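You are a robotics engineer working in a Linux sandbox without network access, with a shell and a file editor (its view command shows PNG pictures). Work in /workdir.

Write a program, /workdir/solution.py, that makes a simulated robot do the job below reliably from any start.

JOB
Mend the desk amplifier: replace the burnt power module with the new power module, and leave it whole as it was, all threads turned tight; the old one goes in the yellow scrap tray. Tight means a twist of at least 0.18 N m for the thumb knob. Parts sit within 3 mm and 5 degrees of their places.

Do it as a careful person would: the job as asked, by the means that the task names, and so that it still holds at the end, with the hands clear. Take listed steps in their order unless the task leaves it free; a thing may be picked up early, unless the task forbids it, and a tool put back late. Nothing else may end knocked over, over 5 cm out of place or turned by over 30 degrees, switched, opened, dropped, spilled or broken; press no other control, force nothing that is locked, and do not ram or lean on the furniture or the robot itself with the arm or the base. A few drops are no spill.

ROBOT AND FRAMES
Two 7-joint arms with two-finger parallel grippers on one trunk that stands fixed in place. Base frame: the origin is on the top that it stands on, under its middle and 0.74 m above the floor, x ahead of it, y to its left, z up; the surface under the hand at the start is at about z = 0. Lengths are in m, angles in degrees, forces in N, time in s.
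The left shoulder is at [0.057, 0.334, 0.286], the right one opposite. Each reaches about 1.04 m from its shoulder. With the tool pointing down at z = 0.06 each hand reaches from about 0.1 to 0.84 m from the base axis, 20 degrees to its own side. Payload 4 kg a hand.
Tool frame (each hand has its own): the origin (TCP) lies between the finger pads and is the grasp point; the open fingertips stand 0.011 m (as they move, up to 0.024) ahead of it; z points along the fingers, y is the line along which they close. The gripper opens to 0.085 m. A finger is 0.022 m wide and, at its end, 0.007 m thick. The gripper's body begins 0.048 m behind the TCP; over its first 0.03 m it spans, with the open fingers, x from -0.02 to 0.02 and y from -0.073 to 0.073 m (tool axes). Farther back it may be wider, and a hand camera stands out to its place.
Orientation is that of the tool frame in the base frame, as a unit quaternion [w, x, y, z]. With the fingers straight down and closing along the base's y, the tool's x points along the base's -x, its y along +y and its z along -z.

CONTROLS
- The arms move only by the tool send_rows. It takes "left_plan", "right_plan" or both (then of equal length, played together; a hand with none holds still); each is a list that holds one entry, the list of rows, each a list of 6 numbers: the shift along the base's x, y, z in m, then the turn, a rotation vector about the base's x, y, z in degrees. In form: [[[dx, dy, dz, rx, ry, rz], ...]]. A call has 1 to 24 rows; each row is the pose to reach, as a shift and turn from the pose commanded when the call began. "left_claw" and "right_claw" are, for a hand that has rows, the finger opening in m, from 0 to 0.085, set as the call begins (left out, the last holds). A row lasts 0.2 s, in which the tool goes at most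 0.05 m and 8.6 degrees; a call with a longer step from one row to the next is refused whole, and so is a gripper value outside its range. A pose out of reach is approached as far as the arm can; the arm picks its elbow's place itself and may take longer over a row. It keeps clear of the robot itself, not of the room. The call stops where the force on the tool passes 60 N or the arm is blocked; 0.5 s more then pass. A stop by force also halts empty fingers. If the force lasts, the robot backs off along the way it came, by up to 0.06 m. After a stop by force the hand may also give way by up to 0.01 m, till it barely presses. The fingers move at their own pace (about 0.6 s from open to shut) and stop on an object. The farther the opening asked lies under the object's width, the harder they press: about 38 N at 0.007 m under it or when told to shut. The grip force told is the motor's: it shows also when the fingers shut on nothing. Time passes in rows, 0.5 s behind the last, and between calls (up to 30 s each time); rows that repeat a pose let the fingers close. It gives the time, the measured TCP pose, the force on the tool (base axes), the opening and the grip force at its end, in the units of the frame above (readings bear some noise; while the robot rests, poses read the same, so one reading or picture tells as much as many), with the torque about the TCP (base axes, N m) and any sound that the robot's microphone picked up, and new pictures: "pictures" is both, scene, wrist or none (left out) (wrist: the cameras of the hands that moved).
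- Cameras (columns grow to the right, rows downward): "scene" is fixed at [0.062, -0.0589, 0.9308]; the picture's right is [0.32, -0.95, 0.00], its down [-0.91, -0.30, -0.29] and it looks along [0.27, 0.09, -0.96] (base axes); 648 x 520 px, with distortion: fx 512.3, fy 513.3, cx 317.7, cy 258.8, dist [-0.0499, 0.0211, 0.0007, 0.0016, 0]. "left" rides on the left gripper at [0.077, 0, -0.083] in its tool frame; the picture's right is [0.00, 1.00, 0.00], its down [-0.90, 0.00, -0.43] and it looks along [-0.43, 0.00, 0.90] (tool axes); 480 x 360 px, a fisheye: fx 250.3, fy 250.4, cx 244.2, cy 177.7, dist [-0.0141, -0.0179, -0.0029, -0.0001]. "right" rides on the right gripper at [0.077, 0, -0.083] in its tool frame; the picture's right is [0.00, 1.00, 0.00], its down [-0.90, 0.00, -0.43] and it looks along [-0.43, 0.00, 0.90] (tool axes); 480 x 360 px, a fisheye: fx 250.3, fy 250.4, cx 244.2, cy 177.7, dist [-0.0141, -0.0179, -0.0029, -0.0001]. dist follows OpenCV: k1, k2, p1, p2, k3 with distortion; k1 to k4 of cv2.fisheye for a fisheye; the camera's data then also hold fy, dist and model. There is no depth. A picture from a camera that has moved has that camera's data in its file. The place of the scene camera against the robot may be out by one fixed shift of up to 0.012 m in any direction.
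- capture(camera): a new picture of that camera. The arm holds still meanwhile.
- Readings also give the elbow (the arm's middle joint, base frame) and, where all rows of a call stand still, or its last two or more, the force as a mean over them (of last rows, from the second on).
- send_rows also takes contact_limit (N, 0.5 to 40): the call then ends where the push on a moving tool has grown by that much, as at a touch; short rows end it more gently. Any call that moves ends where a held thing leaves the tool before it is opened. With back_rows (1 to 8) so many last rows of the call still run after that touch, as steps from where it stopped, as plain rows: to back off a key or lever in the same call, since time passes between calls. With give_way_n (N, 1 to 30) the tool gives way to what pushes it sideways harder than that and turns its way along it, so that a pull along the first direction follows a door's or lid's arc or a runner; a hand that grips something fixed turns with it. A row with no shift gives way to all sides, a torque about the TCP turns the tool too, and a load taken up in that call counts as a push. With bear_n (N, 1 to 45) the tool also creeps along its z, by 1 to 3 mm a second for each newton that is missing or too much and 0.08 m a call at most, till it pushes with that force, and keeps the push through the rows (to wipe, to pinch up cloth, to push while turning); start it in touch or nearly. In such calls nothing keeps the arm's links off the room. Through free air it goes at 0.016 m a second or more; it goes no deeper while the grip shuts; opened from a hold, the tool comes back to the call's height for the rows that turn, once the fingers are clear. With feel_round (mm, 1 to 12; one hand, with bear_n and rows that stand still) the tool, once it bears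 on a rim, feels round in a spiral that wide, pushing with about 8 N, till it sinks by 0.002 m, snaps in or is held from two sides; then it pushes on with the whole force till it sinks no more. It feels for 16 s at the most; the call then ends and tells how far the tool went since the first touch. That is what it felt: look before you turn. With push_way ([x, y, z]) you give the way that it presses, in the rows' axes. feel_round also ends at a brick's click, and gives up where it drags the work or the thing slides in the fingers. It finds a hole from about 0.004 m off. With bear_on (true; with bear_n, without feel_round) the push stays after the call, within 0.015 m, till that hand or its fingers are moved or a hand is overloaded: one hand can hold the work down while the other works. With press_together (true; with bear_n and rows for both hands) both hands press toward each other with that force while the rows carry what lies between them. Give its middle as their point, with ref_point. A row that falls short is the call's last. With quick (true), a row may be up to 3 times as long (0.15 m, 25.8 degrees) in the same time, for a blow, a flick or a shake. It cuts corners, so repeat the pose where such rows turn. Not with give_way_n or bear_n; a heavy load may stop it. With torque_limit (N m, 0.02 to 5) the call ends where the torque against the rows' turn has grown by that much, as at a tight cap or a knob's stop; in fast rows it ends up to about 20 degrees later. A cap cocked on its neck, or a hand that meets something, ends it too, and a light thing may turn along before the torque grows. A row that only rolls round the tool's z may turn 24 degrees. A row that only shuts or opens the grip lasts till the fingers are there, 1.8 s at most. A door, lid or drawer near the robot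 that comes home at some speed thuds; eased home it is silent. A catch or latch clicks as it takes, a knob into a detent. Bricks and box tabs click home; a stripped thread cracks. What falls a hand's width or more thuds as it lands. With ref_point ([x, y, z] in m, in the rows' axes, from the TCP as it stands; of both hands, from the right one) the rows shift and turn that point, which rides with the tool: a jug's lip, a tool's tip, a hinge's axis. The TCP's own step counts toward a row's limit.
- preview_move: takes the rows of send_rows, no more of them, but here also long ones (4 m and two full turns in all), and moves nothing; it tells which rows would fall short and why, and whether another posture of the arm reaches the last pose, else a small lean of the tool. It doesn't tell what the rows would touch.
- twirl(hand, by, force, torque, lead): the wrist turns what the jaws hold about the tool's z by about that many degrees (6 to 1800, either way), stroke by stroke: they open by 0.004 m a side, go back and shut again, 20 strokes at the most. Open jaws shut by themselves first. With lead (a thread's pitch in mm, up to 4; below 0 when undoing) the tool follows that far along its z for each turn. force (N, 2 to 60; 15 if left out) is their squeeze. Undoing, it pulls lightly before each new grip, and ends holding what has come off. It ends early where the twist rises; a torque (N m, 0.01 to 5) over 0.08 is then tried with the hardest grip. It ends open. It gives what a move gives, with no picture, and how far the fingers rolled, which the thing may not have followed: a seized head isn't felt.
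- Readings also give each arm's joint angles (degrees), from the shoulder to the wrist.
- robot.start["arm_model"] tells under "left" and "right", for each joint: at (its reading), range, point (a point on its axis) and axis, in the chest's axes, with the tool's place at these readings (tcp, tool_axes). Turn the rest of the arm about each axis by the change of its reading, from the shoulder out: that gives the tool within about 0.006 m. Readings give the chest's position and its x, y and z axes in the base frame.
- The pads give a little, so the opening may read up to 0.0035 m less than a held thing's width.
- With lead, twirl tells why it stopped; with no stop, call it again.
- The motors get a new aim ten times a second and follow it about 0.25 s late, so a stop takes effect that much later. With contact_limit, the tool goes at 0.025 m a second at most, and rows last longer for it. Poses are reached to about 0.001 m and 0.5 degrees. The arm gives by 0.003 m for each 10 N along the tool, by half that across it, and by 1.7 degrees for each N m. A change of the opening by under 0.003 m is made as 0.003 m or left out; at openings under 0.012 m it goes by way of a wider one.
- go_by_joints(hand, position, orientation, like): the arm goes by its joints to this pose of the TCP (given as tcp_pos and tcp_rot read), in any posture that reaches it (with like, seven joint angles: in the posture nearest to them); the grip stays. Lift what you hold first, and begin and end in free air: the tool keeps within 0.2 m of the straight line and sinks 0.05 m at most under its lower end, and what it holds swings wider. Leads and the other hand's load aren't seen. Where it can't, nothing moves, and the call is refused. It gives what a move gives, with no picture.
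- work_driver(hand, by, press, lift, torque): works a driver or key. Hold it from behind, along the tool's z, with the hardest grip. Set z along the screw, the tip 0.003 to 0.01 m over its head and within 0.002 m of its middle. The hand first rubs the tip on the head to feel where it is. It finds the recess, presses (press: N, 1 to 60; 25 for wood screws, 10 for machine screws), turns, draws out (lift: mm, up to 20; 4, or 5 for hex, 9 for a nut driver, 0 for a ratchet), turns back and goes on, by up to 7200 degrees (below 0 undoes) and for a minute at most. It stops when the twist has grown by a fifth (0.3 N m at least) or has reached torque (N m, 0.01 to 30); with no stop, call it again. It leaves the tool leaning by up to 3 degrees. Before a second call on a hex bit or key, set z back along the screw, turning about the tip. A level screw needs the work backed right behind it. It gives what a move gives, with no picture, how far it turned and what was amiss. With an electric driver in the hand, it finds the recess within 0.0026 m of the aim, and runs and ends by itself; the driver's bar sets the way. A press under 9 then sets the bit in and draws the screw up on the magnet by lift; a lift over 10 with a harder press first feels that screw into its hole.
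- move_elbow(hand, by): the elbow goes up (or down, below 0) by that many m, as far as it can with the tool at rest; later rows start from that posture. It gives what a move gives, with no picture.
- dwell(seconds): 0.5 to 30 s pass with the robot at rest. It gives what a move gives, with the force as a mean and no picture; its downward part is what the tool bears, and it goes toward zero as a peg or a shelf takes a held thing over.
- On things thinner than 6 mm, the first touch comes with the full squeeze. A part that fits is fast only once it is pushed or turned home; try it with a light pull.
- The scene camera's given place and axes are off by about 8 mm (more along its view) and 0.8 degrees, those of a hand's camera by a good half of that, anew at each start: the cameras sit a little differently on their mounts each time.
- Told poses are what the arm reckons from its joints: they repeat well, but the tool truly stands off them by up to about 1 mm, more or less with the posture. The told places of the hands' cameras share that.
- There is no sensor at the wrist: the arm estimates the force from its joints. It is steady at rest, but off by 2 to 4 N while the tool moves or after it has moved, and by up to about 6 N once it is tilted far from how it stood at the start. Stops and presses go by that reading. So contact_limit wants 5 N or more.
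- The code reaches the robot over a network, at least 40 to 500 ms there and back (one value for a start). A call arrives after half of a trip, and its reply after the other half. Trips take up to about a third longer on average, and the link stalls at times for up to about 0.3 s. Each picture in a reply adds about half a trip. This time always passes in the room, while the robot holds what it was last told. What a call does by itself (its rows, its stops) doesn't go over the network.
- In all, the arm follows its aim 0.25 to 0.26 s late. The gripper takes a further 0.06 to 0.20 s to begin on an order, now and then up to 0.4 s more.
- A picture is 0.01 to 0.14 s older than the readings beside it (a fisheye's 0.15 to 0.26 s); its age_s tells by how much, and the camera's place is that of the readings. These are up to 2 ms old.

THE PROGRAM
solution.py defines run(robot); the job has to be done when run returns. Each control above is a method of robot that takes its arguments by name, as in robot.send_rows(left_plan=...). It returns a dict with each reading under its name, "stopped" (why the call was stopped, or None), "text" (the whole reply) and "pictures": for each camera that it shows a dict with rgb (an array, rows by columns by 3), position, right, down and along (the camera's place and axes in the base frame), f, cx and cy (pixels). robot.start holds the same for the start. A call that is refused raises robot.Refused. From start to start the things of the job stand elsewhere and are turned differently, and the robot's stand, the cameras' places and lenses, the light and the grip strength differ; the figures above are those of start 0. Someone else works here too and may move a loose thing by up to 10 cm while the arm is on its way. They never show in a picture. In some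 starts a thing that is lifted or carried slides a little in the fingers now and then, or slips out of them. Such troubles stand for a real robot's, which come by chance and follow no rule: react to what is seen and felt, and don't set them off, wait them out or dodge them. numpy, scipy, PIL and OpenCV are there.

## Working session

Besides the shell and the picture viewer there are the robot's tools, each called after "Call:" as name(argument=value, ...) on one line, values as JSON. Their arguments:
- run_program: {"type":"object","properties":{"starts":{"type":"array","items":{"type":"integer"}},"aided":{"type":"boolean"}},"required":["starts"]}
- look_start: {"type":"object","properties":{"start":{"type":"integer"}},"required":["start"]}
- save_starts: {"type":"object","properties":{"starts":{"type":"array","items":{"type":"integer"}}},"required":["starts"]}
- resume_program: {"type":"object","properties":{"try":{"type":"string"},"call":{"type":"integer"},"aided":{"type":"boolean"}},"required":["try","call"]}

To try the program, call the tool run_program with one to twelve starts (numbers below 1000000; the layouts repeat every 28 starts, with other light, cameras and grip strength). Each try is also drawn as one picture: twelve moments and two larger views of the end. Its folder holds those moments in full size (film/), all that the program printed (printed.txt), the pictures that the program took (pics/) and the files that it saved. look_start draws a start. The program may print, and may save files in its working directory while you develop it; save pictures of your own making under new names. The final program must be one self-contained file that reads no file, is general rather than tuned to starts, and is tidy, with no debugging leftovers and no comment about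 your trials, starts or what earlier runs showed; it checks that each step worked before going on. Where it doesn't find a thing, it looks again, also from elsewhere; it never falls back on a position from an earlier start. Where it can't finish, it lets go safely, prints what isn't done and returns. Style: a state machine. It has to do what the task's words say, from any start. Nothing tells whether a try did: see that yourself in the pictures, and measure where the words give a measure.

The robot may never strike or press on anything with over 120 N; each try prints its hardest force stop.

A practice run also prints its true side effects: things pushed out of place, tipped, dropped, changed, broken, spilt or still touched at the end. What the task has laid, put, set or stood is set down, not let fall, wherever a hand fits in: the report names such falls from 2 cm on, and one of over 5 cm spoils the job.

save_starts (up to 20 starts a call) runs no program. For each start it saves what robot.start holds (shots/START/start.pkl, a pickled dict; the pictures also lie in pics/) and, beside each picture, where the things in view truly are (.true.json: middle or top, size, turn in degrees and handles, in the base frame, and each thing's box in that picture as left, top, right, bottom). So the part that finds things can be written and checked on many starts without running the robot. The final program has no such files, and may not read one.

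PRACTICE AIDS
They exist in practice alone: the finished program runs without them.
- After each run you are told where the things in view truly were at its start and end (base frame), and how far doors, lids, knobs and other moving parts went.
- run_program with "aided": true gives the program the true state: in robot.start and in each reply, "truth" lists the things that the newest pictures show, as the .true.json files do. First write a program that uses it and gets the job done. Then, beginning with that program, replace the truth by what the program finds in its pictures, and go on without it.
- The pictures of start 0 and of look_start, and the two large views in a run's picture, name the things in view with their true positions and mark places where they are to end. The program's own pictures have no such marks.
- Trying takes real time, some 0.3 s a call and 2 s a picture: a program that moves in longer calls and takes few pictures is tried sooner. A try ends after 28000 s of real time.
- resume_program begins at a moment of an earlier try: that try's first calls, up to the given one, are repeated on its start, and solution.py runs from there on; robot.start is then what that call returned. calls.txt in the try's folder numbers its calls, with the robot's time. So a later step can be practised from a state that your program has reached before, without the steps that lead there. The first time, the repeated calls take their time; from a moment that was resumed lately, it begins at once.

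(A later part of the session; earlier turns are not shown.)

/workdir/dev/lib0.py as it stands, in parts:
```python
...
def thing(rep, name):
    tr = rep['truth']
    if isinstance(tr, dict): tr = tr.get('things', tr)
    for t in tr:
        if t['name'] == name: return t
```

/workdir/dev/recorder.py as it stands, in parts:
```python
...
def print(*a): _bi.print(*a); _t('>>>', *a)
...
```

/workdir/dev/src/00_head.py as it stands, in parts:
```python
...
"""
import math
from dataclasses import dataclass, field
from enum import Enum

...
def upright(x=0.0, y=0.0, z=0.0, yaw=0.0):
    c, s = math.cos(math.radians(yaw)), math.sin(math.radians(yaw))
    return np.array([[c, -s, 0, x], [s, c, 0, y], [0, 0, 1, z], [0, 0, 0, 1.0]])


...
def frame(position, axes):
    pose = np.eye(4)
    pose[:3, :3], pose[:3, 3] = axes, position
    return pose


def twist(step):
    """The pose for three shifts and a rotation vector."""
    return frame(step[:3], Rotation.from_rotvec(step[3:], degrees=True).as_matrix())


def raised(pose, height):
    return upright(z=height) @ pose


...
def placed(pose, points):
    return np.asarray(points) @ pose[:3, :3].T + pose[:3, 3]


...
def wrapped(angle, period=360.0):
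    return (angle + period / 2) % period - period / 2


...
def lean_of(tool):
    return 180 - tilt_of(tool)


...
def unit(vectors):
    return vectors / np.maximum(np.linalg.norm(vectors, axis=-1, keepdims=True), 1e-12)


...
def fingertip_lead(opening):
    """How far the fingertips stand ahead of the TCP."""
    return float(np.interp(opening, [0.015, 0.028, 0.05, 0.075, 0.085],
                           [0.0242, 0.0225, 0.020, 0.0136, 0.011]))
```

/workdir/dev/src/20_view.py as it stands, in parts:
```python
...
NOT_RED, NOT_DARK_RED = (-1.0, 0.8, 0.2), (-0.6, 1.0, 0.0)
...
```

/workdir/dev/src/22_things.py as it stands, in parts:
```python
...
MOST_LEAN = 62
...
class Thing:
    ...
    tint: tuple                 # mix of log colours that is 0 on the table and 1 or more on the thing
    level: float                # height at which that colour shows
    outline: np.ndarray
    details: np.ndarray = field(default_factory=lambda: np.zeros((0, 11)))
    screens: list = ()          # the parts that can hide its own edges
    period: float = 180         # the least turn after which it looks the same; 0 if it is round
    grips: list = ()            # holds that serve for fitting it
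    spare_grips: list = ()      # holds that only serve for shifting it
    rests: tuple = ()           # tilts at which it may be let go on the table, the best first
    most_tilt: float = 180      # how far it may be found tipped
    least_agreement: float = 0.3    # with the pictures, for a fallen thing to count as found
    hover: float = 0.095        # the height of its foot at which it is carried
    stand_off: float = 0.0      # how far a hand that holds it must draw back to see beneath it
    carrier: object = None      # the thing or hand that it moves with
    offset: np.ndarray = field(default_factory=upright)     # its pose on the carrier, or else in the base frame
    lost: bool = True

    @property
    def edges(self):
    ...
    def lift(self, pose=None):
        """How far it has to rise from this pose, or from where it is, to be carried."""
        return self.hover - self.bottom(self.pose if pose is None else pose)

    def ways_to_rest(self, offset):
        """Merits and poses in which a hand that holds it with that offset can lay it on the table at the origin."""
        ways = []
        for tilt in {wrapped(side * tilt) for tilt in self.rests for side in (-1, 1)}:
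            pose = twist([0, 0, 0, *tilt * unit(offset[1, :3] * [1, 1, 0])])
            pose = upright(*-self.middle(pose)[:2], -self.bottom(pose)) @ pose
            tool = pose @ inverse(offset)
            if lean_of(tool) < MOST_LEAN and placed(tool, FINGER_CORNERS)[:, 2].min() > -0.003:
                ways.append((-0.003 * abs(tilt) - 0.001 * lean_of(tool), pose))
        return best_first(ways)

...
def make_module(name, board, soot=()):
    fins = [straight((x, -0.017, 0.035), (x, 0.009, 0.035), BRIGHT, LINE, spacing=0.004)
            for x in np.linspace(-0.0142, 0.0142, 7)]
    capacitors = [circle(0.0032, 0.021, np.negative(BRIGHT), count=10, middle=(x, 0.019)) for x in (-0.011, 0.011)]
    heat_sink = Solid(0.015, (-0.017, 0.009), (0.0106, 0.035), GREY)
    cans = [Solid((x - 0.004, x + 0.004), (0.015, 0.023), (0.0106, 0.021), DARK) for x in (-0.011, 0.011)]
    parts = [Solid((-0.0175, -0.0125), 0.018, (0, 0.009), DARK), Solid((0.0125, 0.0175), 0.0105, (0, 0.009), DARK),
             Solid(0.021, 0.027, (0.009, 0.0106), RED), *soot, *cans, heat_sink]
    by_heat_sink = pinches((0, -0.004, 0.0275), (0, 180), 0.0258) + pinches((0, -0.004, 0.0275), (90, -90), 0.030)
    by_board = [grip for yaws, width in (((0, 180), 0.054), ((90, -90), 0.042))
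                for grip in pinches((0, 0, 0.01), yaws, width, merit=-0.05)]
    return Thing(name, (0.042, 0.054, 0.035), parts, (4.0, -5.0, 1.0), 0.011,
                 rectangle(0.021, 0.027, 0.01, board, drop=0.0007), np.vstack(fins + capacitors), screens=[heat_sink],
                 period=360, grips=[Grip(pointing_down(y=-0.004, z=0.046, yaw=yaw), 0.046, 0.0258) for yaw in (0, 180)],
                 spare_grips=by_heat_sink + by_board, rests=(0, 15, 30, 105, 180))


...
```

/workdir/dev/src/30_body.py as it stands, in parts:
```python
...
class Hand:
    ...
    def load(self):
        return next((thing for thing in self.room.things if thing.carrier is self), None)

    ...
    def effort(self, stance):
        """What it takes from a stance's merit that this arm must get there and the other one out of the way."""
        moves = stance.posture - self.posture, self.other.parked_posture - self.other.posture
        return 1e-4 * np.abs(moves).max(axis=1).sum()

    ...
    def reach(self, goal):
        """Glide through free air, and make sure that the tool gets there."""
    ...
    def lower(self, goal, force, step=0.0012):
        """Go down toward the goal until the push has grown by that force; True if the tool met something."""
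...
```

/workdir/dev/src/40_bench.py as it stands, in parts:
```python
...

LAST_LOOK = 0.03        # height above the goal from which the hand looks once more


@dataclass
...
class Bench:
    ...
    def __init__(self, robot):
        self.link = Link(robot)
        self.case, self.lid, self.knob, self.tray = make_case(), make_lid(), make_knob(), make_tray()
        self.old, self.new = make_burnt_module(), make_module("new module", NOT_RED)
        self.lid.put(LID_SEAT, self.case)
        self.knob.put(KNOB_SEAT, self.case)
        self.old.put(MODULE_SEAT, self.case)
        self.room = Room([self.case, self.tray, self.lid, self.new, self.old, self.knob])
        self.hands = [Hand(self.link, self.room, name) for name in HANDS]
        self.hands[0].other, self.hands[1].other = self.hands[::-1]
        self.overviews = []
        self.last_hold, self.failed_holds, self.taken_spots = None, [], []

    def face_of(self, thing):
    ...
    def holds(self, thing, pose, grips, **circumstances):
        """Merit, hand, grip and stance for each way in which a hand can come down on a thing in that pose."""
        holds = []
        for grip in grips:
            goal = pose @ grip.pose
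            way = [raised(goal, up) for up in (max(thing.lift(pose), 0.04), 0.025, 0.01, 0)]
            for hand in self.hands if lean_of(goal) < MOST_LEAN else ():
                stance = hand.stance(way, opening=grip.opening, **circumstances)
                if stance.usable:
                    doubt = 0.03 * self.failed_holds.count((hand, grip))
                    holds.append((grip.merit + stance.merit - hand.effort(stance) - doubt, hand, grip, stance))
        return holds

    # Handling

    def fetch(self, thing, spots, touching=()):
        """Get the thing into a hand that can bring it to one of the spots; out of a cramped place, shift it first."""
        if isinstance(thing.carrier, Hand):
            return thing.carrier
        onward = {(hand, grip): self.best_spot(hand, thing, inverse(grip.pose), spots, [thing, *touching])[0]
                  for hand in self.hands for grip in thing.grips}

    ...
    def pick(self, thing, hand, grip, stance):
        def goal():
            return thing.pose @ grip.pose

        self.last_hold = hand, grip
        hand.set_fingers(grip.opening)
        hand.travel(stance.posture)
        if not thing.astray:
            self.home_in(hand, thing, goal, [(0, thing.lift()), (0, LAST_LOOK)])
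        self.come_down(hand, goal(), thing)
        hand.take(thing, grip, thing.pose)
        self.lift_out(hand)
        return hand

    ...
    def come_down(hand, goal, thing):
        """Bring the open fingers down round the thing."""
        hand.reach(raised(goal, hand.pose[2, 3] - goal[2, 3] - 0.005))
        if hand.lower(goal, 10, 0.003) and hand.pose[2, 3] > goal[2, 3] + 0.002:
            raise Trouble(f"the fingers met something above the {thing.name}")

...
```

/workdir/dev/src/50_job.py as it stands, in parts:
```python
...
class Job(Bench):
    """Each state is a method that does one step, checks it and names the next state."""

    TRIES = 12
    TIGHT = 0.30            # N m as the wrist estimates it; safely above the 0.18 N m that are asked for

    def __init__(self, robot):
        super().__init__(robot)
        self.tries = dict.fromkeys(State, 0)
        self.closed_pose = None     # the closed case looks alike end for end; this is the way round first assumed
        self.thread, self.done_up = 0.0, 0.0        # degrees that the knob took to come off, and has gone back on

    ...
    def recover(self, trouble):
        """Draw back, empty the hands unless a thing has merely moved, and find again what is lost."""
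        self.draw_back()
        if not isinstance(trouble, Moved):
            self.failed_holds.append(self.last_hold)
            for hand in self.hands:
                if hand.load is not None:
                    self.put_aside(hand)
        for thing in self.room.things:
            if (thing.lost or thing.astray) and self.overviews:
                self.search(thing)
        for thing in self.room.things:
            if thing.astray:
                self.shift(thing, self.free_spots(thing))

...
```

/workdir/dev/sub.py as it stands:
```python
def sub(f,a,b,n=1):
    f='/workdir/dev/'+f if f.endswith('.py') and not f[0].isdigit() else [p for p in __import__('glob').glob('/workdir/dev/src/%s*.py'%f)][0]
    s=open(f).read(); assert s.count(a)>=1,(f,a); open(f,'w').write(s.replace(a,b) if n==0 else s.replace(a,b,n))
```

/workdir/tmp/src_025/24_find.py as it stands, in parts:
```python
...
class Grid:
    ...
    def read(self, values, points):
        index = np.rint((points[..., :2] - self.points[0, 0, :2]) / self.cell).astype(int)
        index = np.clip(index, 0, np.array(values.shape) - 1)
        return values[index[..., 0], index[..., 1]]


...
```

```bash
cd /workdir; sed -n '/OLD_OUT/,$p' runs/027_start37/trace.txt | cut -c1-250
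```

```text
[78 382s] ===== OLD_OUT
[78 382s]   pick burnt module right (0.2399 -0.0282 0.0070) y-117.4 t0.0 err(0.3 -0.0 0.0) -0 tilt 0 grip (0.0000 -0.0040 0.0460) y180.0 t0.0 lean 0 w26 gap 0.043
[85 395s]   track r z0.141 amplifier s1.00 (0.2591 0.0072 0.0000) y-117.7 t0.0 err(0.2 1.3 0.0) -1 tilt 0
[87 397s]   track r z0.083 amplifier s1.00 (0.2585 0.0072 0.0000) y-117.4 t0.0 err(0.5 0.8 0.0) -0 tilt 0
   [91 405s send_rows] pop stopped in row 11 (right hand): the held thing left the tool; the commanded pose is now the measured one
>>> While trying to put the burnt module into the scrap tray: the burnt module slipped out of the fingers.
[92 407s]   search burnt module
[103 434s]   fallen burnt module 4 agree 0.46 [ 0.241 -0.028  0.025] tilt 3 bottom 0.0070 ('err', array([ 0.7,  0.4, -0.6]), 'tilt', 0)
[115 481s]   fallen burnt module 4 agree 0.54 [ 0.241 -0.028  0.025] tilt 1 bottom 0.0068 ('err', array([ 1.2,  0.4, -1.2]), 'tilt', 0)
[115 481s]   pick burnt module right (0.2411 -0.0272 0.0073) y-117.9 t1.4 err(-1.2 0.6 -0.7) 0 tilt 0 grip (0.0000 -0.0040 0.0463) y180.0 t0.0 lean 1 w26 gap 0.009
[123 514s]   load burnt module s0.71 slid [ 0.1 -0.  -1.5] [ 0.   1.3 -0. ] err(0.0 0.5 1.1) 0 tilt 2
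[125 521s]   set_down burnt module (0.3560 -0.0960 0.0000) y-30.0 t0.0 tilt 0 lean 1
[128 528s]   contact 8 z 0.0529 load z 0.0079 [0.3, 0.0, 1.3]
[131 532s]   track r z0.141 burnt module s0.82 (0.3559 -0.0959 0.0000) y-30.3 t0.0 err(0.8 0.5 0.0) -0 tilt 0
>>> While trying to put the burnt module into the scrap tray: the burnt module was shifted to where it can be gripped.
[131 532s]   search burnt module
[142 559s]   fallen burnt module 4 agree 0.41 [ 0.355 -0.095  0.018] tilt 0 bottom 0.0000 ('err', array([ 0.3,  1.3, -0.5]), 'tilt', 0)
[150 608s]   fallen burnt module 4 agree 0.46 [ 0.356 -0.095  0.018] tilt 0 bottom 0.0000 ('err', array([ 0.7,  0.5, -0.5]), 'tilt', 0)
[150 608s] ===== OLD_OUT
[150 608s]   pick burnt module right (0.3557 -0.0955 0.0000) y-30.3 t0.0 err(0.4 0.8 0.0) -0 tilt 0 grip (0.0000 -0.0040 0.0460) y-0.0 t0.0 lean 0 w26 gap 0.036
[156 638s]   track r z0.141 burnt module s0.93 (0.3558 -0.0961 0.0000) y-30.4 t0.0 err(0.7 0.3 0.0) -0 tilt 0
[158 640s]   track r z0.076 burnt module s0.90 (0.3556 -0.0957 0.0000) y-30.4 t0.0 err(0.3 0.5 0.0) -0 tilt 0
[164 650s]   load burnt module s0.78 slid [ 0.1  0.  -0. ] [-0.  0.  0.] err(0.0 -0.3 0.3) 1 tilt 0
[167 654s]   load burnt module s0.84 slid [ 0.   0.  -0.3] [-0.   0.7  0. ] err(-0.4 -0.2 0.7) 1 tilt 0
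[167 654s]   track r z0.142 scrap tray s0.90 (0.2499 0.1951 0.0000) y-90.2 t0.0 err(-0.1 -0.1 0.0) -0 tilt 0
[169 656s]   load burnt module s0.78 slid [-0.   0.  -0.4] [-0.   0.5  0. ] err(1.2 0.3 1.5) -0 tilt 1
[169 656s]   track r z0.111 scrap tray s0.87 (0.2502 0.1952 0.0000) y-90.3 t0.0 err(-0.2 0.2 0.0) -0 tilt 0
[169 656s]   set_down burnt module (0.2502 0.1952 0.0040) y-0.3 t0.0 tilt 0 lean 0
[172 664s]   contact 8 z 0.0504 load z 0.0043 [1.0, 0.0, 1.0]
[175 668s]   track r z0.141 scrap tray s0.90 (0.2500 0.1953 0.0000) y-90.4 t0.0 err(-0.3 0.0 0.0) -0 tilt 0
[175 668s]   confirm burnt module s0.87 off 0.7 err(-0.1 -0.1 0.0) -0 tilt 0
[175 668s] ===== NEW_IN
[175 668s]   pick new module left (0.0932 -0.0625 0.0000) y-165.3 t0.0 err(-0.4 -0.4 0.0) -0 tilt 0 grip (-0.0000 0.0007 0.0452) y-90.0 t15.0 lean 15 w30 gap 0.010
[183 698s]   track l z0.140 new module s0.99 (0.0930 -0.0635 0.0000) y-164.8 t0.0 err(0.2 0.5 0.0) 0 tilt 0
[185 700s]   track l z0.075 new module s0.87 (0.0927 -0.0632 0.0000) y-164.9 t0.0 err(0.3 0.2 0.0) 0 tilt 0
[191 710s]   load new module s0.75 slid [ 0.1 -0.1 -0.1] [ 0.   0.9 -0.1] err(-0.1 -0.3 0.7) 0 tilt 0
[193 715s]   set_down new module (0.1160 0.1440 0.0000) y-150.0 t0.0 tilt 0 lean 16
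[196 724s]   contact 8 z 0.0451 load z 0.0005 [-0.4, -0.4, 0.5]
[199 728s]   track l z0.140 new module s0.90 (0.1159 0.1438 0.0000) y-149.6 t0.0 err(0.2 0.1 0.0) 0 tilt 0
>>> While trying to plug the new module in: the new module was shifted to where it can be gripped.
[199 728s] ===== NEW_IN
[199 728s]   pick new module right (0.1159 0.1438 0.0000) y-149.6 t0.0 err(0.2 0.1 0.0) 0 tilt 0 grip (0.0000 -0.0040 0.0460) y180.0 t0.0 lean 0 w26 gap 0.036
[206 743s]   track r z0.141 new module s0.97 (0.1161 0.1440 0.0000) y-150.0 t0.0 err(-0.1 0.1 0.0) -0 tilt 0
[208 745s]   track r z0.076 new module s0.92 (0.1161 0.1441 0.0000) y-150.1 t0.0 err(-0.1 -0.1 0.0) -0 tilt 0
[214 756s]   load new module s0.83 slid [ 0.1 -0.   5.8] [ 0.  -0.3  0. ] err(-0.1 -0.0 0.6) -0 tilt 0
   [215 758s go_by_joints]  stopped (right hand): the held thing left the tool; the commanded pose is now the measured one
>>> While trying to plug the new module in: the new module slipped out of the fingers.
[215 758s]   search new module
[223 777s]   fallen new module 4 agree 0.73 [0.159 0.218 0.018] tilt 180 bottom 0.0000 ('err', array([ 0.8,  0.1, -0.5]), 'tilt', 180)
[232 827s]   fallen new module 4 agree 0.85 [0.159 0.218 0.018] tilt 180 bottom 0.0000 ('err', array([ 0.9, -0.3, -0.5]), 'tilt', 180)
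[232 827s]   pick new module right (0.1589 0.2177 0.0350) y78.7 t0.0 err(-0.1 -0.9 35.0) 180 tilt 180 grip (-0.0000 -0.0120 -0.0020) y90.0 t45.0 lean 45 w42 gap 0.010
[240 855s]   load new module s0.57 slid [0.3 0.  0.2] [ 0.   2.3 -0. ] err(-0.0 -1.2 35.4) 180 tilt 180
[242 868s]   set_down new module (0.3645 -0.1466 0.0288) y-150.0 t75.0 tilt 105 lean 32
[245 876s]   contact 8 z 0.0414 load z 0.0290 [0.1, 0.4, 1.6]
>>> While trying to plug the new module in: the new module was let go before it stood upright.
[247 880s]   search new module
[258 910s]   fallen new module 4 agree 0.83 [ 0.342 -0.109  0.018] tilt 180 bottom 0.0000 ('err', array([ 0.1, -0.2, -0.5]), 'tilt', 180)
[266 947s]   fallen new module 4 agree 0.83 [ 0.342 -0.109  0.018] tilt 180 bottom 0.0000 ('err', array([-0. , -0.1, -0.5]), 'tilt', 180)
[266 947s]   pick new module right (0.3420 -0.1091 0.0350) y-151.3 t0.0 err(0.1 0.1 35.0) 180 tilt 180 grip (0.0000 0.0120 -0.0020) y90.0 t45.0 lean 45 w42 gap 0.010
>>> While trying to plug the new module in: the fingers did not close on the new module as they should.
[276 981s]   search new module
[287 1007s]   fallen new module 4 agree 0.82 [ 0.374 -0.026  0.018] tilt 180 bottom 0.0000 ('err', array([ 0.1,  0.2, -0.5]), 'tilt', 180)
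[298 1057s]   fallen new module 4 agree 0.84 [ 0.375 -0.026  0.018] tilt 180 bottom 0.0000 ('err', array([ 0.6, -0.3, -0.5]), 'tilt', 180)
[298 1057s]   pick new module right (0.3746 -0.0263 0.0350) y-150.7 t0.0 err(-0.4 0.6 35.0) 179 tilt 180 grip (-0.0075 0.0000 -0.0030) y180.0 t30.0 lean 30 w54 gap 0.009
[306 1090s]   load new module s0.52 slid [ 0.  -0.  -0.5] [-0.  -3.4  0. ] err(-0.2 -0.4 35.2) 179 tilt 180
[308 1098s]   set_down new module (0.1306 0.1524 0.0236) y-150.0 t75.0 tilt 105 lean 48
[311 1108s]   contact 8 z 0.0298 load z 0.0229 [0.0, -0.5, 0.7]
>>> While trying to plug the new module in: the new module was let go before it stood upright.
[314 1112s]   search new module
[322 1132s]   fallen new module 4 agree 0.71 [0.116 0.145 0.019] tilt 102 bottom 0.0000 ('err', array([0.8, 1.1, 0.3]), 'tilt', 103)
[330 1174s]   fallen new module 4 agree 0.73 [0.116 0.145 0.019] tilt 102 bottom 0.0000 ('err', array([0.8, 0.8, 0. ]), 'tilt', 103)
[330 1174s]   pick new module right (0.1308 0.1530 0.0228) y-151.3 t77.7 err(-18.2 -0.3 28.8) 179 tilt 103 grip (-0.0150 0.0000 0.0100) y180.0 t90.0 lean 12 w54 gap 0.011
[338 1202s]   load new module s0.58 slid [ 0.1 -0.   1.5] [ 0.1 -3.3 -0.1] err(-17.6 -0.4 29.6) 180 tilt 107
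[339 1205s]   set_down new module (0.3706 -0.1045 0.0236) y149.9 t75.0 tilt 105 lean 12
[342 1214s]   contact 8 z 0.0367 load z 0.0226 [1.6, -0.4, 2.2]
>>> While trying to plug the new module in: the new module was let go before it stood upright.
[344 1218s]   search new module
[355 1244s]   fallen new module 4 agree 0.61 [ 0.357 -0.096  0.019] tilt 100 bottom 0.0000 ('err', array([-0.3,  0.3,  0.5]), 'tilt', 103)
[363 1282s]   fallen new module 4 agree 0.66 [ 0.357 -0.096  0.019] tilt 101 bottom 0.0000 ('err', array([-0. ,  0.5,  0.4]), 'tilt', 103)
[363 1282s]   pick new module left (0.3718 -0.1043 0.0227) y149.4 t79.4 err(-16.9 -0.4 28.7) 178 tilt 103 grip (-0.0128 -0.0040 0.0430) y180.0 t60.0 lean 41 w26 gap 0.007
   REFUSED go_by_joints it found no way there; nothing moved
[369 1307s]   contact 10 z 0.0429  [-0.2, 0.3, -1.6]
>>> While trying to plug the new module in: the fingers met something above the new module.
[370 1310s]   search new module
[378 1335s]   fallen new module 4 agree 0.64 [ 0.358 -0.097  0.019] tilt 101 bottom 0.0000 ('err', array([ 0.7, -0.1,  0.3]), 'tilt', 103)
[386 1372s]   fallen new module 4 agree 0.64 [ 0.358 -0.097  0.019] tilt 102 bottom 0.0000 ('err', array([ 1.1, -0.2,  0.3]), 'tilt', 103)
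[386 1372s]   pick new module right (0.3731 -0.1054 0.0230) y151.3 t78.0 err(-18.2 -0.3 29.0) 179 tilt 103 grip (-0.0128 -0.0040 0.0430) y180.0 t60.0 lean 42 w26 gap 0.007
[393 1400s]   contact 10 z 0.0435  [1.7, 1.3, 1.1]
>>> While trying to plug the new module in: the fingers met something above the new module.
[394 1402s]   search new module
[405 1429s]   fallen new module 4 agree 0.63 [ 0.358 -0.097  0.019] tilt 102 bottom 0.0000 ('err', array([0.1, 0.6, 0.5]), 'tilt', 103)
[413 1468s]   fallen new module 4 agree 0.62 [ 0.358 -0.098  0.02 ] tilt 103 bottom 0.0000 ('err', array([0.4, 0.2, 1. ]), 'tilt', 103)
[413 1468s]   pick new module right (0.3733 -0.1061 0.0238) y150.4 t77.3 err(-17.3 -0.5 29.8) 178 tilt 103 grip (-0.0128 -0.0040 0.0430) y-0.0 t60.0 lean 43 w26 gap 0.006
[419 1499s]   contact 10 z 0.0419  [2.8, 2.6, 2.1]
>>> While trying to plug the new module in: the fingers met something above the new module.
[420 1501s]   search new module
[431 1530s]   fallen new module 4 agree 0.64 [ 0.358 -0.098  0.019] tilt 101 bottom 0.0001 ('err', array([0.2, 0. , 0.3]), 'tilt', 103)
[439 1570s]   fallen new module 4 agree 0.63 [ 0.358 -0.098  0.02 ] tilt 102 bottom 0.0003 ('err', array([0.4, 0.2, 0.5]), 'tilt', 103)
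[439 1570s]   pick new module left (0.3735 -0.1059 0.0232) y151.9 t78.0 err(-17.4 -0.3 29.2) 180 tilt 103 grip (-0.0128 -0.0040 0.0430) y-0.0 t60.0 lean 42 w26 gap 0.007
[443 1601s]   contact 10 z 0.0426  [-0.8, -1.1, 1.3]
>>> While trying to plug the new module in: the fingers met something above the new module.
[444 1603s]   search new module
[453 1628s]   fallen new module 4 agree 0.64 [ 0.359 -0.099  0.02 ] tilt 101 bottom 0.0001 ('err', array([0.3, 0.3, 0.8]), 'tilt', 103)
[461 1666s]   fallen new module 4 agree 0.64 [ 0.36  -0.099  0.019] tilt 103 bottom 0.0000 ('err', array([0.7, 0.3, 0.1]), 'tilt', 103)
[461 1666s]   pick new module left (0.3746 -0.1069 0.0230) y151.3 t77.1 err(-17.5 -0.6 29.0) 178 tilt 103 grip (-0.0128 -0.0040 0.0430) y180.0 t60.0 lean 43 w26 gap 0.006
[464 1692s]   contact 10 z 0.0425  [2.9, 0.9, 1.0]
>>> While trying to plug the new module in: the fingers met something above the new module.
[465 1694s]   search new module
[473 1718s]   fallen new module 4 agree 0.65 [ 0.36  -0.099  0.019] tilt 101 bottom 0.0000 ('err', array([0. , 0.7, 0.5]), 'tilt', 103)
[481 1755s]   fallen new module 4 agree 0.63 [ 0.36  -0.1    0.019] tilt 102 bottom 0.0000 ('err', array([0.4, 0. , 0.4]), 'tilt', 103)
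[481 1755s]   pick new module right (0.3757 -0.1077 0.0231) y153.3 t77.7 err(-17.5 -0.2 29.1) 179 tilt 103 grip (-0.0128 -0.0040 0.0430) y180.0 t60.0 lean 42 w26 gap 0.007
[487 1787s]   contact 10 z 0.0444  [1.6, 0.7, 2.4]
>>> While trying to plug the new module in: the fingers met something above the new module.
>>> Not done: plug the new module in; put the lid back on; set the thumb knob on its stud; turn the thumb knob tight.
[488 1789s] ===== CLEAR
calls 491 clock 1795.3 real 2492
```

View /workdir/runs/027_start37/film.png

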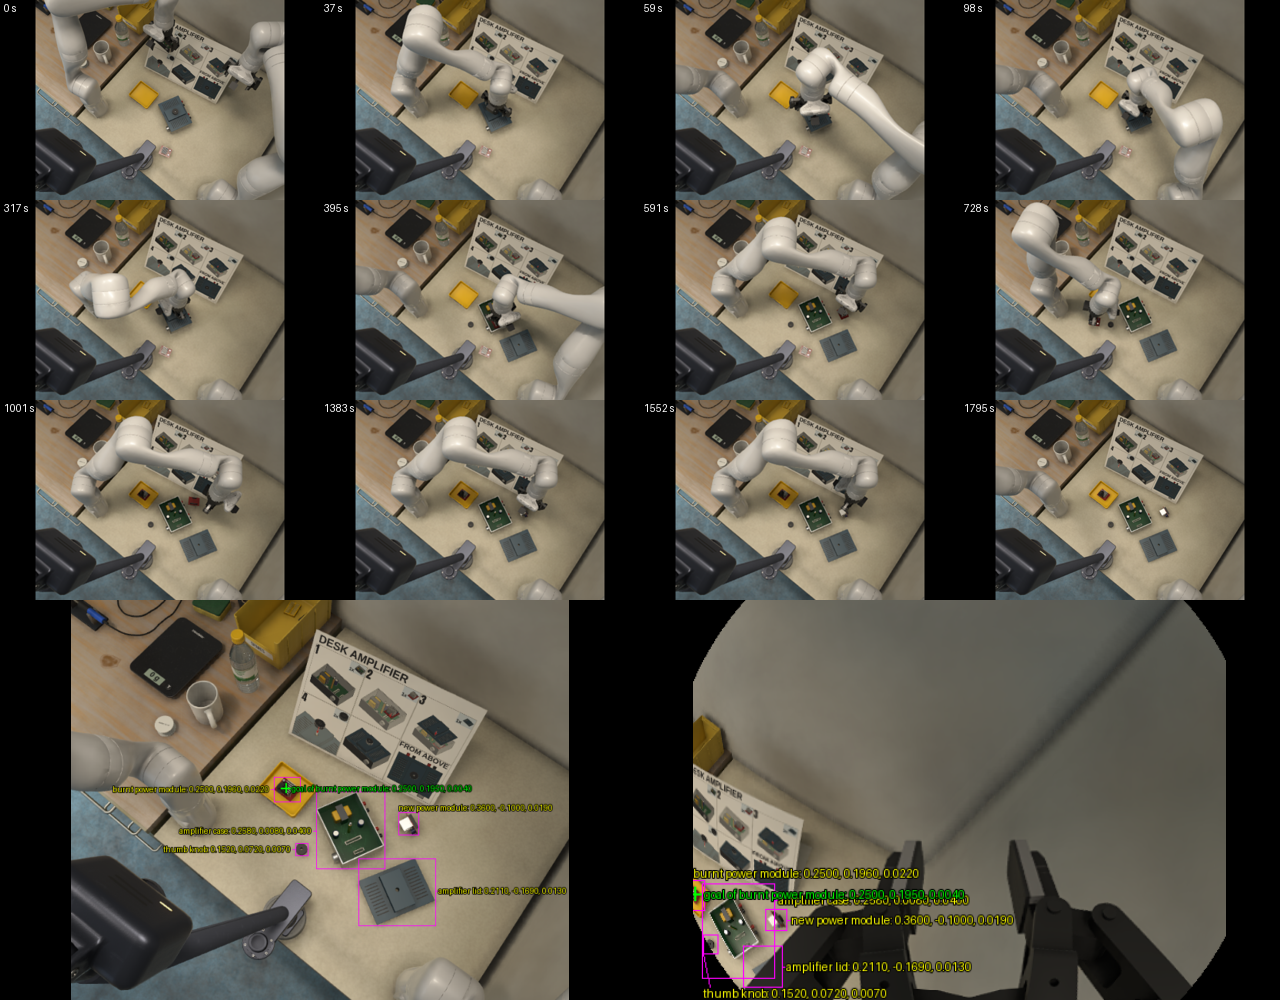

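```bash
cd /workdir && cat dev/vis.py | head -70; cat dev/slides.py; cat > tmp/a.py <<'EOF'
import pickle,glob
exec(''.join(open(f).read() for f in sorted(glob.glob('/workdir/dev/src/*.py'))))
np.set_printoptions(precision=1,suppress=True,linewidth=200)
L=pickle.load(open('runs/027_start37/log.pkl','rb'))
m=make_module('n',NOT_RED)
for c,h in ((369,'left'),(393,'right'),(419,'right'),(443,'left')):
    r=L[c]['rep']; w,x,y,z=r[h+'_tcp_rot']; T=frame(r[h+'_tcp_pos'],Rotation.from_quat([x,y,z,w]).as_matrix())
    t=[t for e in L[:c] for t in e['rep'].get('truth') or [] if t['name']=='new power module'][-1]
    print(c,r['stopped'],r[h+'_gripper_width'],np.array(L[c]['kw'][h+'_plan'][0][-1])*1e3, np.array(L[c-1]['rep'][h+'_tcp_pos'])*1e3,T[:3,3]*1e3); print(t)
    op=r[h+'_gripper_width']; tip=fingertip_lead(op)
    print(placed(T,[(x,s*op/2,tip) for x in (-.011,.011) for s in (-1,1)])*1e3)
EOF
python3 tmp/a.py
```

```text
# dev helpers: load sources and logged views
import pickle,glob,os,sys
def load_src(*names):
    fs=sorted(glob.glob('/workdir/dev/src/*.py'))
    return ''.join(open(f).read() for f in fs if not names or os.path.basename(f)[:2] in names)
exec(load_src('00','10','20','22','24'))
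np.set_printoptions(precision=4,suppress=True,linewidth=200)
class Stub:
    def __init__(s,name): s.name=name; s.lens=None; s.load=None; s.calibrated=False
def tpose(v,name,z=0):
    t=v.truth[TN.get(name,name)]; return upright(t['centre'][0],t['centre'][1],z,t['yaw'])
def desc(p): return '(%.4f %.4f %.4f) yaw %.2f tilt %.2f'%(*p[:3,3],yaw_of(p),tilt_of(p))
def draw(v,thing,pose,S=3,reach=2.5,im=None):
    if im is None: im=cv2.resize(bgr(v),None,fx=S,fy=S,interpolation=cv2.INTER_CUBIC)
    m=match_edges(v,thing,thing.edges,pose,reach); r=m.misses(pose)
    c=lambda a:tuple(int(round(x)) for x in (a+0.5)*S-0.5)
    for p in v.pixels(placed(pose,thing.edges[:,:3])): cv2.circle(im,c(p),0,(255,0,255),-1)
    for p,q,e in zip(v.pixels(placed(pose,m.points)),m.spots,r):
        cv2.circle(im,c(p),1,(0,255,0) if abs(e)<0.9 else (0,0,255),-1)
        if abs(e)>=0.9: cv2.line(im,c(p),c(q),(0,255,255),1)
    return im
def crop(im,v,point,S=3,half=60):
    x,y=((v.pixels(np.array([point]))[0]+0.5)*S).astype(int); h=half*S
    im=cv2.copyMakeBorder(im,2*h,2*h,2*h,2*h,0); x=int(np.clip(x,-h,480*S+h)); y=int(np.clip(y,-h,360*S+h)); return im[y+h:y+3*h,x+h:x+3*h].copy()
def ortho(v,pose,z,hx,hy,res=0.0002,grid=0.01,gain=1):
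    xs=np.arange(-hx,hx,res); ys=np.arange(hy,-hy,-res); X,Y=np.meshgrid(xs,ys)
    P=placed(pose,np.stack([X,Y,0*X+z],-1).reshape(-1,3))
    im=(v.colours(v.pixels(P).reshape(*X.shape,2))[...,::-1]*gain).clip(0,255).astype(np.uint8).copy()
    for g in np.arange(-0.2,0.2001,grid):
        for h in np.arange(-0.2,0.2001,grid):
            cv2.circle(im,(int(round((g+hx)/res)),int(round((hy-h)/res))),2 if abs(g)<1e-6 or abs(h)<1e-6 else 1,(0,255,255),-1)
    return im
def sheet(ims,cols,out='/workdir/tmp/m1.png'):
    H=max(i.shape[0] for i in ims); W=max(i.shape[1] for i in ims)
    ims=[cv2.copyMakeBorder(i,0,H-i.shape[0],0,W-i.shape[1],0) for i in ims]
    while len(ims)%cols: ims.append(np.zeros_like(ims[0]))
    cv2.imwrite(out,np.vstack([np.hstack(ims[i:i+cols]) for i in range(0,len(ims),cols)]))
def all_things(): return {t.name:t for t in (make_case(),make_lid(),make_knob(),make_tray(),make_burnt_module(),make_module('new module',NOT_RED))}
def tool_of(r,h):
    w,x,y,z=r[h+'_tcp_rot']; return frame(r[h+'_tcp_pos'],Rotation.from_quat([x,y,z,w]).as_matrix())
def log_views(run,recal=None):
    """views of a log; with recal the cameras are calibrated afresh from the survey views"""
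    L=pickle.load(open(f'/workdir/runs/{run}/log.pkl','rb')); out=[]; cur=None; truth={}; told={}
    if recal is None: recal=int(run[:3])<=20
    for i,e in enumerate(L):
        r=e['rep']
        if 'left_tcp_pos' in r: cur=r
        truth={**truth,**{t['name']:t for t in r.get('truth') or []}}
        if e['call']=='capture' and e['kw']['camera'] in HANDS and e.get('job'):
            h=e['kw']['camera']; st=Stub(h); st.pose=tool_of(cur,h); st.opening=cur[h+'_gripper_width']
            p=dict(r['pictures'][h]); p['rgb']=cv2.imdecode(p['png'],1)
            told.setdefault(h,inverse(st.pose)@frame(p['position'],Rotation.from_matrix(np.column_stack([p[k] for k in ('right','down','along')])).as_matrix()))
            job=e['job']; st.lens,st.calibrated=job['hands'][h][:2]; T=all_things()
            st.gripped=job['hands'][h][3] if len(job['hands'][h])>3 else None
            for n,(off,car,lost) in job['things'].items():
                T[n].put(off,st if car in HANDS else T.get(car))
                if car==h: st.load=T[n]
            v=View(p,st); v.things=T; v.job=job; v.tag=e['tag']; v.truth=truth; v.op=st.opening; v.call=i; v.run=run; v.told=told[h]; out.append(v)
    if recal:
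        lid=make_lid()
        for h in HANDS:
            V=[v for v in out if v.hand.name==h]; S=[v for v in V if v.tag=='SURVEY']
            hi=[v for v in S if v.tool[2,3]>0.2][-4:]; lo=[v for v in S if v.tool[2,3]<0.2][-3:]; g=tpose(lo[0],'lid',0.042); m=told[h]
            for stations in ([(g,hi)],[(g,hi),(g,lo)],[(g,hi),(g,lo)]):
                for v in V: v.hand.lens=m
                m,s=fit_lens(lid,stations)
            for v in V: v.hand.lens=m; v.hand.calibrated=True; v.cal=s
    return out
def bgr(v): return v.rgb[...,::-1].clip(0,255).astype(np.uint8).copy()
TN={'amplifier': 'amplifier case', 'lid': 'amplifier lid', 'thumb knob': 'thumb knob', 'new module': 'new power module', 'burnt module': 'burnt power module', 'scrap tray': 'yellow scrap tray'}
# list slides / slips / moved things from aided logs
import pickle,sys,glob,numpy as np
from scipy.spatial.transform import Rotation as R
N=['amplifier lid','thumb knob','new power module','burnt power module','amplifier case','yellow scrap tray']
for run in sorted(glob.glob('/workdir/runs/%s*/log.pkl'%sys.argv[1])):
    L=pickle.load(open(run,'rb')); prev={}; out=[]; last={}
    for i,e in enumerate(L):
        r=e['rep']
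        if 'left_tcp_pos' not in r: continue
        T={t['name']:t for t in r.get('truth') or []}
        for n in N:
            if n not in T: continue
            t=T[n]; c=np.array(t['centre']); held=None
            for h in ('left','right'):
                if r[h+'_gripper_force']>5 and np.linalg.norm(c-r[h+'_tcp_pos'])<0.05 and n not in N[4:]:
                    w,x,y,z=r[h+'_tcp_rot']; M=R.from_quat([x,y,z,w]).as_matrix()
                    held=(h,M.T@(c-r[h+'_tcp_pos']),(t['yaw']-np.degrees(np.arctan2(-M[0,1],M[1,1]))),t.get('tilt'),i)
            p=prev.get(n)
            if held and p and p[0]==held[0] and e['call']!='twirl':
                d=(held[1]-p[1])*1e3; dy=(held[2]-p[2]+180)%360-180
                if np.linalg.norm(d)>2.8 or abs(dy)>2.5 or abs(held[3]-p[3])>2: out.append('%d(%d) %s %s: SLIDE %s d%s yaw %.0f tilt %s->%s w%.4f z%.3f'%(i,p[4],e['tag'],e['call'],n,d.round(1),dy,p[3],held[3],r[held[0]+'_gripper_width'],r[held[0]+'_tcp_pos'][2]))
            if not held and not p and n in last and np.linalg.norm(c-last[n][0])>0.004 and not any(np.linalg.norm(c-r[h+'_tcp_pos'])<0.06 for h in('left','right')): out.append('%d(%d) %s %s: MOVED %s %s->%s yaw %s->%s'%(i,last[n][2],e['tag'],e['call'],n,last[n][0],c,last[n][1],t['yaw']))
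            prev[n]=held; last[n]=(c,t['yaw'],i)
        if 'left the tool' in (r.get('stopped') or ''): out.append('%d %s %s: SLIP %s tcp %s %s'%(i,e['tag'],e['call'],r.get('heard'),r['left_tcp_pos'],r['right_tcp_pos']))
    print(run.split('/')[-2]); [print('   ',o) for o in out]
369 stopped in row 23 (left hand): the force on the tool changed by as much as was asked; the commanded pose now lies on the row's line, as far along as the tool got 0.0395 [  0.    0.  -89.8   0.   -0.    0. ] [335.6 -78.1 117.2] [335.6 -78.7  42.9]
{'name': 'new power module', 'centre': [0.357, -0.096, 0.019], 'size': [0.042, 0.054, 0.035], 'yaw': -29.0, 'tilt': 103, 'foot_top_z': [-0.006, 0.043]}
[[ 344.7 -107.    34.2]
 [ 364.7  -73.    34. ]
 [ 330.3  -98.6   19.8]
 [ 350.3  -64.6   19.6]]
393 stopped in row 22 (right hand): the force on the tool changed by as much as was asked; the commanded pose now lies on the row's line, as far along as the tool got 0.0395 [  0.    0.  -89.8  -0.    0.   -0. ] [336.5 -80.8 116.2] [335.9 -80.4  43.5]
{'name': 'new power module', 'centre': [0.357, -0.097, 0.019], 'size': [0.042, 0.054, 0.035], 'yaw': -28.0, 'tilt': 103, 'foot_top_z': [-0.006, 0.043]}
[[ 346.  -108.6   35.4]
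 [ 365.   -73.9   35.1]
 [ 331.7 -100.8   20.6]
 [ 350.7  -66.2   20.3]]
419 stopped in row 23 (right hand): the force on the tool changed by as much as was asked; the commanded pose now lies on the row's line, as far along as the tool got 0.0395 [  0.    0.  -89.8  -0.   -0.   -0. ] [337.1 -80.  116.4] [336.2 -80.3  41.9]
{'name': 'new power module', 'centre': [0.358, -0.098, 0.019], 'size': [0.042, 0.054, 0.035], 'yaw': -28.0, 'tilt': 103, 'foot_top_z': [-0.006, 0.043]}
[[ 350.9  -67.1   18. ]
 [ 331.5 -101.4   19.7]
 [ 365.3  -74.5   33. ]
 [ 345.9 -108.8   34.7]]
443 stopped in row 23 (left hand): the force on the tool changed by as much as was asked; the commanded pose now lies on the row's line, as far along as the tool got 0.0395 [  0.    0.  -89.3   0.    0.   -0. ] [335.4 -81.1 116.1] [335.3 -82.1  42.6]
{'name': 'new power module', 'centre': [0.358, -0.098, 0.019], 'size': [0.042, 0.054, 0.035], 'yaw': -28.0, 'tilt': 103, 'foot_top_z': [-0.006, 0.043]}
[[ 350.   -67.5   19.5]
 [ 331.4 -102.4   19.5]
 [ 364.4  -75.2   34.3]
 [ 345.7 -110.1   34.3]]
```

```bash
cd /workdir && for r in runs/02[2-7]*; do [ -f $r/trace.txt ] && awk -v r=$r '/ load /{ s=$0; sub(/.*slid \[/,"",s); split(s,a,/[] ]+/); n=0; for(i in a){}; z=(a[1]==""?a[4]:a[3]); if (z+0>2.5 && !seen[$4 $5]++) print r, substr($0,1,110)} /left the tool/{print r, "   LEFT", substr($0,1,70)} /=====/{delete seen}' $r/trace.txt; done; grep -l "left the tool" runs/0[12]*/printed.txt runs/0[12]*/calls.txt 2>/dev/null
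```

```text
runs/022_start16 [91 378s]   load burnt module s0.43 slid [ 0.  -0.   3.4] [ 0.  -0.4 -0. ] err(4.2 0.0 -3.0) -0 tilt 0
runs/022_start16 [124 432s]   load new module s0.74 slid [ 0.1 -0.   5.6] [ 0.   0.1 -0. ] err(-0.7 -0.4 0.3) -1 tilt 0
runs/022_start21 [163 560s]   load lid s0.98 slid [-0.2 -0.   5.2] [ 0.1 -0.3  0. ] err(-0.2 -0.1 0.4) 0 tilt 0
runs/022_start29 [146 471s]   load lid s0.86 slid [-0.1  0.1  3.5] [-0.  -0.  -0.1] err(0.6 0.2 0.8) 0 tilt 0
runs/022_start32 [96 392s]   load burnt module s0.70 slid [0.1 0.1 4.9] [-0.  -0.2 -0. ] err(0.3 0.2 0.9) 0 tilt 3
runs/022_start32 [122 430s]   load new module s0.99 slid [0.1 0.1 4.6] [-0.2 -0.5  0.1] err(-1.3 -0.9 1.0) 0 tilt 1
runs/022_start34    LEFT    [73 381s send_rows]  stopped in row 22 (left hand): the held thing 
runs/022_start34 [128 484s]   load new module s0.91 slid [0.1 0.1 6.3] [-0.1 -0.3  0. ] err(-1.0 0.1 1.2) 0 tilt 1
runs/022_start35    LEFT    [119 448s go_by_joints] thud stopped (right hand): the held thing l
runs/022_start35 [170 537s]   load lid s1.00 slid [0.1 0.  5.7] [ 0.   0.2 -0.1] err(0.5 -0.0 0.9) 0 tilt 0
runs/024_start29    LEFT    [60 415s send_rows]  stopped in row 11 (left hand): the held thing 
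runs/026_start29    LEFT    [26 480s go_by_joints] thud stopped (right hand): the held thing le
runs/027_start37    LEFT    [91 405s send_rows] pop stopped in row 11 (right hand): the held th
runs/027_start37 [214 756s]   load new module s0.83 slid [ 0.1 -0.   5.8] [ 0.  -0.3  0. ] err(-0.1 -0.0 0.6) -0 tilt 0
runs/027_start37    LEFT    [215 758s go_by_joints]  stopped (right hand): the held thing left 
runs/027_start38 [120 467s]   load new module s0.75 slid [0.1 0.  4.2] [-0.   0.8  0. ] err(-0.2 -0.3 0.7) -0 tilt 0
runs/027_start38 [148 522s]   load lid s0.95 slid [ 0.6  0.1 10.7] [-0.2  0.3  0.2] err(-0.0 -0.6 1.1) -0 tilt 0
runs/027_start38 [151 526s]   load lid s0.84 slid [ 0.6  0.1 10.7] [-0.2  0.4  0.3] err(0.3 -0.1 1.4) 0 tilt 0
runs/020_start14/printed.txt
```

```bash
cd /workdir && cat > tmp/a.py <<'EOF'
exec(open('/workdir/dev/sub.py').read())
sub('00', 'import math\n', 'import math\nfrom collections import Counter\n')
sub('22', '''    rests: tuple = ()           # tilts at which it may be let go on the table, the best first
''', '''    rests: tuple = ()           # tilts at which it may be let go on the table
    side_rests: tuple = ()      # further ones, if it is tilted about its y
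''')
sub('22', '''        ways = []
        for tilt in {wrapped(side * tilt) for tilt in self.rests for side in (-1, 1)}:
            pose = twist([0, 0, 0, *tilt * unit(offset[1, :3] * [1, 1, 0])])
''', '''        ways, axis = [], unit(offset[1, :3] * [1, 1, 0])
        tilts = self.rests + (self.side_rests if abs(axis[1]) > 0.9 else ())
        for tilt in {wrapped(side * tilt) for tilt in tilts for side in (-1, 1)}:
            pose = twist([0, 0, 0, *tilt * axis])
''')
sub('22', 'rests=(0, 15, 30, 105, 180))', 'rests=(0, 15, 30, 180), side_rests=(105,))')
sub('40', '''LAST_LOOK = 0.03        # height above the goal from which the hand looks once more
''', '''LAST_LOOK = 0.03        # height above the goal from which the hand looks once more
RUN_IN = 0.025          # the last stretch to a hold, which the hand goes along its fingers
''')
sub('40', '''        self.last_hold, self.failed_holds, self.taken_spots = None, [], []
''', '''        self.last_hold, self.failures = (), Counter()       # holds count by hand and grip, and by their width
        self.taken_spots = []
''')
s=open('/workdir/dev/src/40_bench.py').read()
a=s.index("        holds = []\n        for grip in grips:"); b=s.index("    # Handling")
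s=s[:a]+'''        holds, height = [], max(thing.lift(pose), 0.04)
        for grip in grips:
            goal = pose @ grip.pose
            way = [raised(goal @ upright(z=-RUN_IN * (1 - share)), share * height) for share in (1, 0.2, 0)]
            way += [goal @ upright(z=-RUN_IN * share) for share in (0.67, 0.33, 0)]
            for hand in self.hands:
                if lean_of(goal) < MOST_LEAN and hand.stance([goal], opening=grip.opening, **circumstances).usable:
                    stance = hand.stance(way, opening=grip.opening, **circumstances)
                    doubt = 0.025 * (self.failures[hand, grip] + self.failures[grip.width])
                    if stance.usable:
                        holds.append((grip.merit + stance.merit - hand.effort(stance) - doubt, hand, grip, stance))
        return holds

'''+s[b:]
open('/workdir/dev/src/40_bench.py','w').write(s)
sub('40', "self.last_hold = hand, grip", "self.last_hold = (hand, grip), grip.width")
sub('50', "self.failed_holds.append(self.last_hold)", "self.failures.update(self.last_hold)")
sub('40', '''        hand.reach(raised(goal, hand.pose[2, 3] - goal[2, 3] - 0.005))
        if hand.lower(goal, 10, 0.003) and hand.pose[2, 3] > goal[2, 3] + 0.002:
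''', '''        hand.reach(goal @ upright(z=-RUN_IN))
        if hand.lower(goal, 10, 0.003) and np.linalg.norm((hand.pose - goal)[:3, 3]) > 0.004:
''')
sub('50', 'TRIES = 12', 'TRIES = 16')
EOF
python3 tmp/a.py; awk 'length > 120 {print FILENAME": "FNR": "length}' dev/src/*.py; cat tmp/s1.py; time python3 dev/mock.py 2 9 14 25 21
```

```text
exec(open('/workdir/dev/mock.py').read().split("if __name__")[0])
rec=open('/workdir/dev/recorder.py').read(); import pickle as _pickle
exec(rec[rec.index('def _restore'):rec.index('def _wrap')])
class REC: pass
rng=np.random.default_rng(int(sys.argv[1]))
for k in map(int,sys.argv[2:]):
    r=Fake(k%28); 
    class J(Job):
        def pick(s,t,h,g,st):
            s.note='%s lean %.0f w%.0f gap %.3f'%(h.name[0],lean_of(t.pose@g.pose),g.width*1e3,st.gap); t.put(inverse(g.pose),h); return h
        def set_down(s,h,p,c=None):
            t=h.load; s.note+=' -> lean %.0f tilt %.0f'%(lean_of(p@inverse(t.offset)),tilt_of(p))
            t.put(p if tilt_of(p)>50 else levelled(p,0))
    Hand.travel=lambda *a: None
    j=r.job=_restore(J(r),'022_start%d'%k,'NEW_IN')
    for t,tilts in ((j.new,[(0,104),(0,-104),(112,0),(0,180)]),(j.knob,[(0,90),(0,180)])):
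        home=t.offset
        for tilt in tilts:
            for _ in range(1000):
                x,y=rng.uniform(0.1,0.35),rng.uniform(-0.33,0.33)
                if GROUND.read(j.room.open_ground,np.array([x,y,0]))>0.03 and all(o.box.distance((x,y,0.003),o.pose)>0.03 for o in j.room.standing([t])): break
            p=upright(x,y,0,rng.uniform(0,360))@twist([0,0,0,*tilt,0]); t.put(raised(p,-t.bottom(p))); out=[]; t0=time.time()
            while t.astray and len(out)<5:
                try: j.shift(t, j.free_spots(t))
                except Moved: out.append(j.note); t.lost=False
                except Trouble as e: out.append(str(e)); break
            print(k,t.name,tilt,'(%.2f %.2f)'%(x,y),'%.0fs'%(time.time()-t0),' | '.join(out),flush=True)
        t.put(home)
While trying to plug the new module in: the new module was shifted to where it can be gripped.
The amplifier is mended.
2 sim 760 calls 150 cpu 10.4 [0.029 0.033 0.039 0.01  0.029] tw:l >(0.21 0.08) lid:l 0.063 >(0.24 -0.23) burnt:r 0.043 >(0.25 0.20) new:r*(w26 lean30 z47) 0.010 >(0.13 0.13) new:r 0.031 lid:l 0.029 thumb:l 0.014 tw:l
While trying to plug the new module in: the new module was shifted to where it can be gripped.
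The amplifier is mended.
9 sim 783 calls 159 cpu 11.4 [0.029 0.026 0.016 0.01  0.011] tw:l >(0.15 0.07) lid:l 0.063 >(0.21 -0.17) burnt:r 0.043 >(0.25 0.20) new:l*(w30 lean15 z43) 0.010 >(0.12 0.14) new:r 0.036 lid:l 0.028 thumb:l 0.014 tw:l
While trying to plug the new module in: the new module was shifted to where it can be gripped.
The amplifier is mended.
14 sim 775 calls 152 cpu 10.5 [0.027 0.038 0.038 0.01  0.037] tw:l >(0.12 -0.13) lid:l 0.063 >(0.24 -0.19) burnt:r 0.043 >(0.25 0.20) new:r*(w26 lean30 z47) 0.010 >(0.13 0.18) new:r 0.036 lid:l 0.029 thumb:l 0.014 tw:l
While trying to plug the new module in: the new module was shifted to where it can be gripped.
The amplifier is mended.
25 sim 766 calls 152 cpu 10.5 [0.038 0.039 0.035 0.01  0.026] tw:l >(0.10 -0.13) lid:l 0.059 >(0.27 -0.18) burnt:r 0.043 >(0.25 0.20) new:r*(w30 lean30 z43) 0.010 >(0.09 0.11) new:r 0.036 lid:l 0.029 thumb:l 0.014 tw:r
The amplifier is mended.
21 sim 753 calls 142 cpu 4.7 [0.028 0.039 0.008 0.01  0.017] tw:l >(0.21 -0.18) lid:r 0.063 >(0.21 0.13) burnt:l 0.043 >(0.05 -0.20) new:r 0.008 lid:r 0.029 thumb:l 0.014 tw:l
real	0m47.963s
user	0m47.875s
sys	0m0.264s
```

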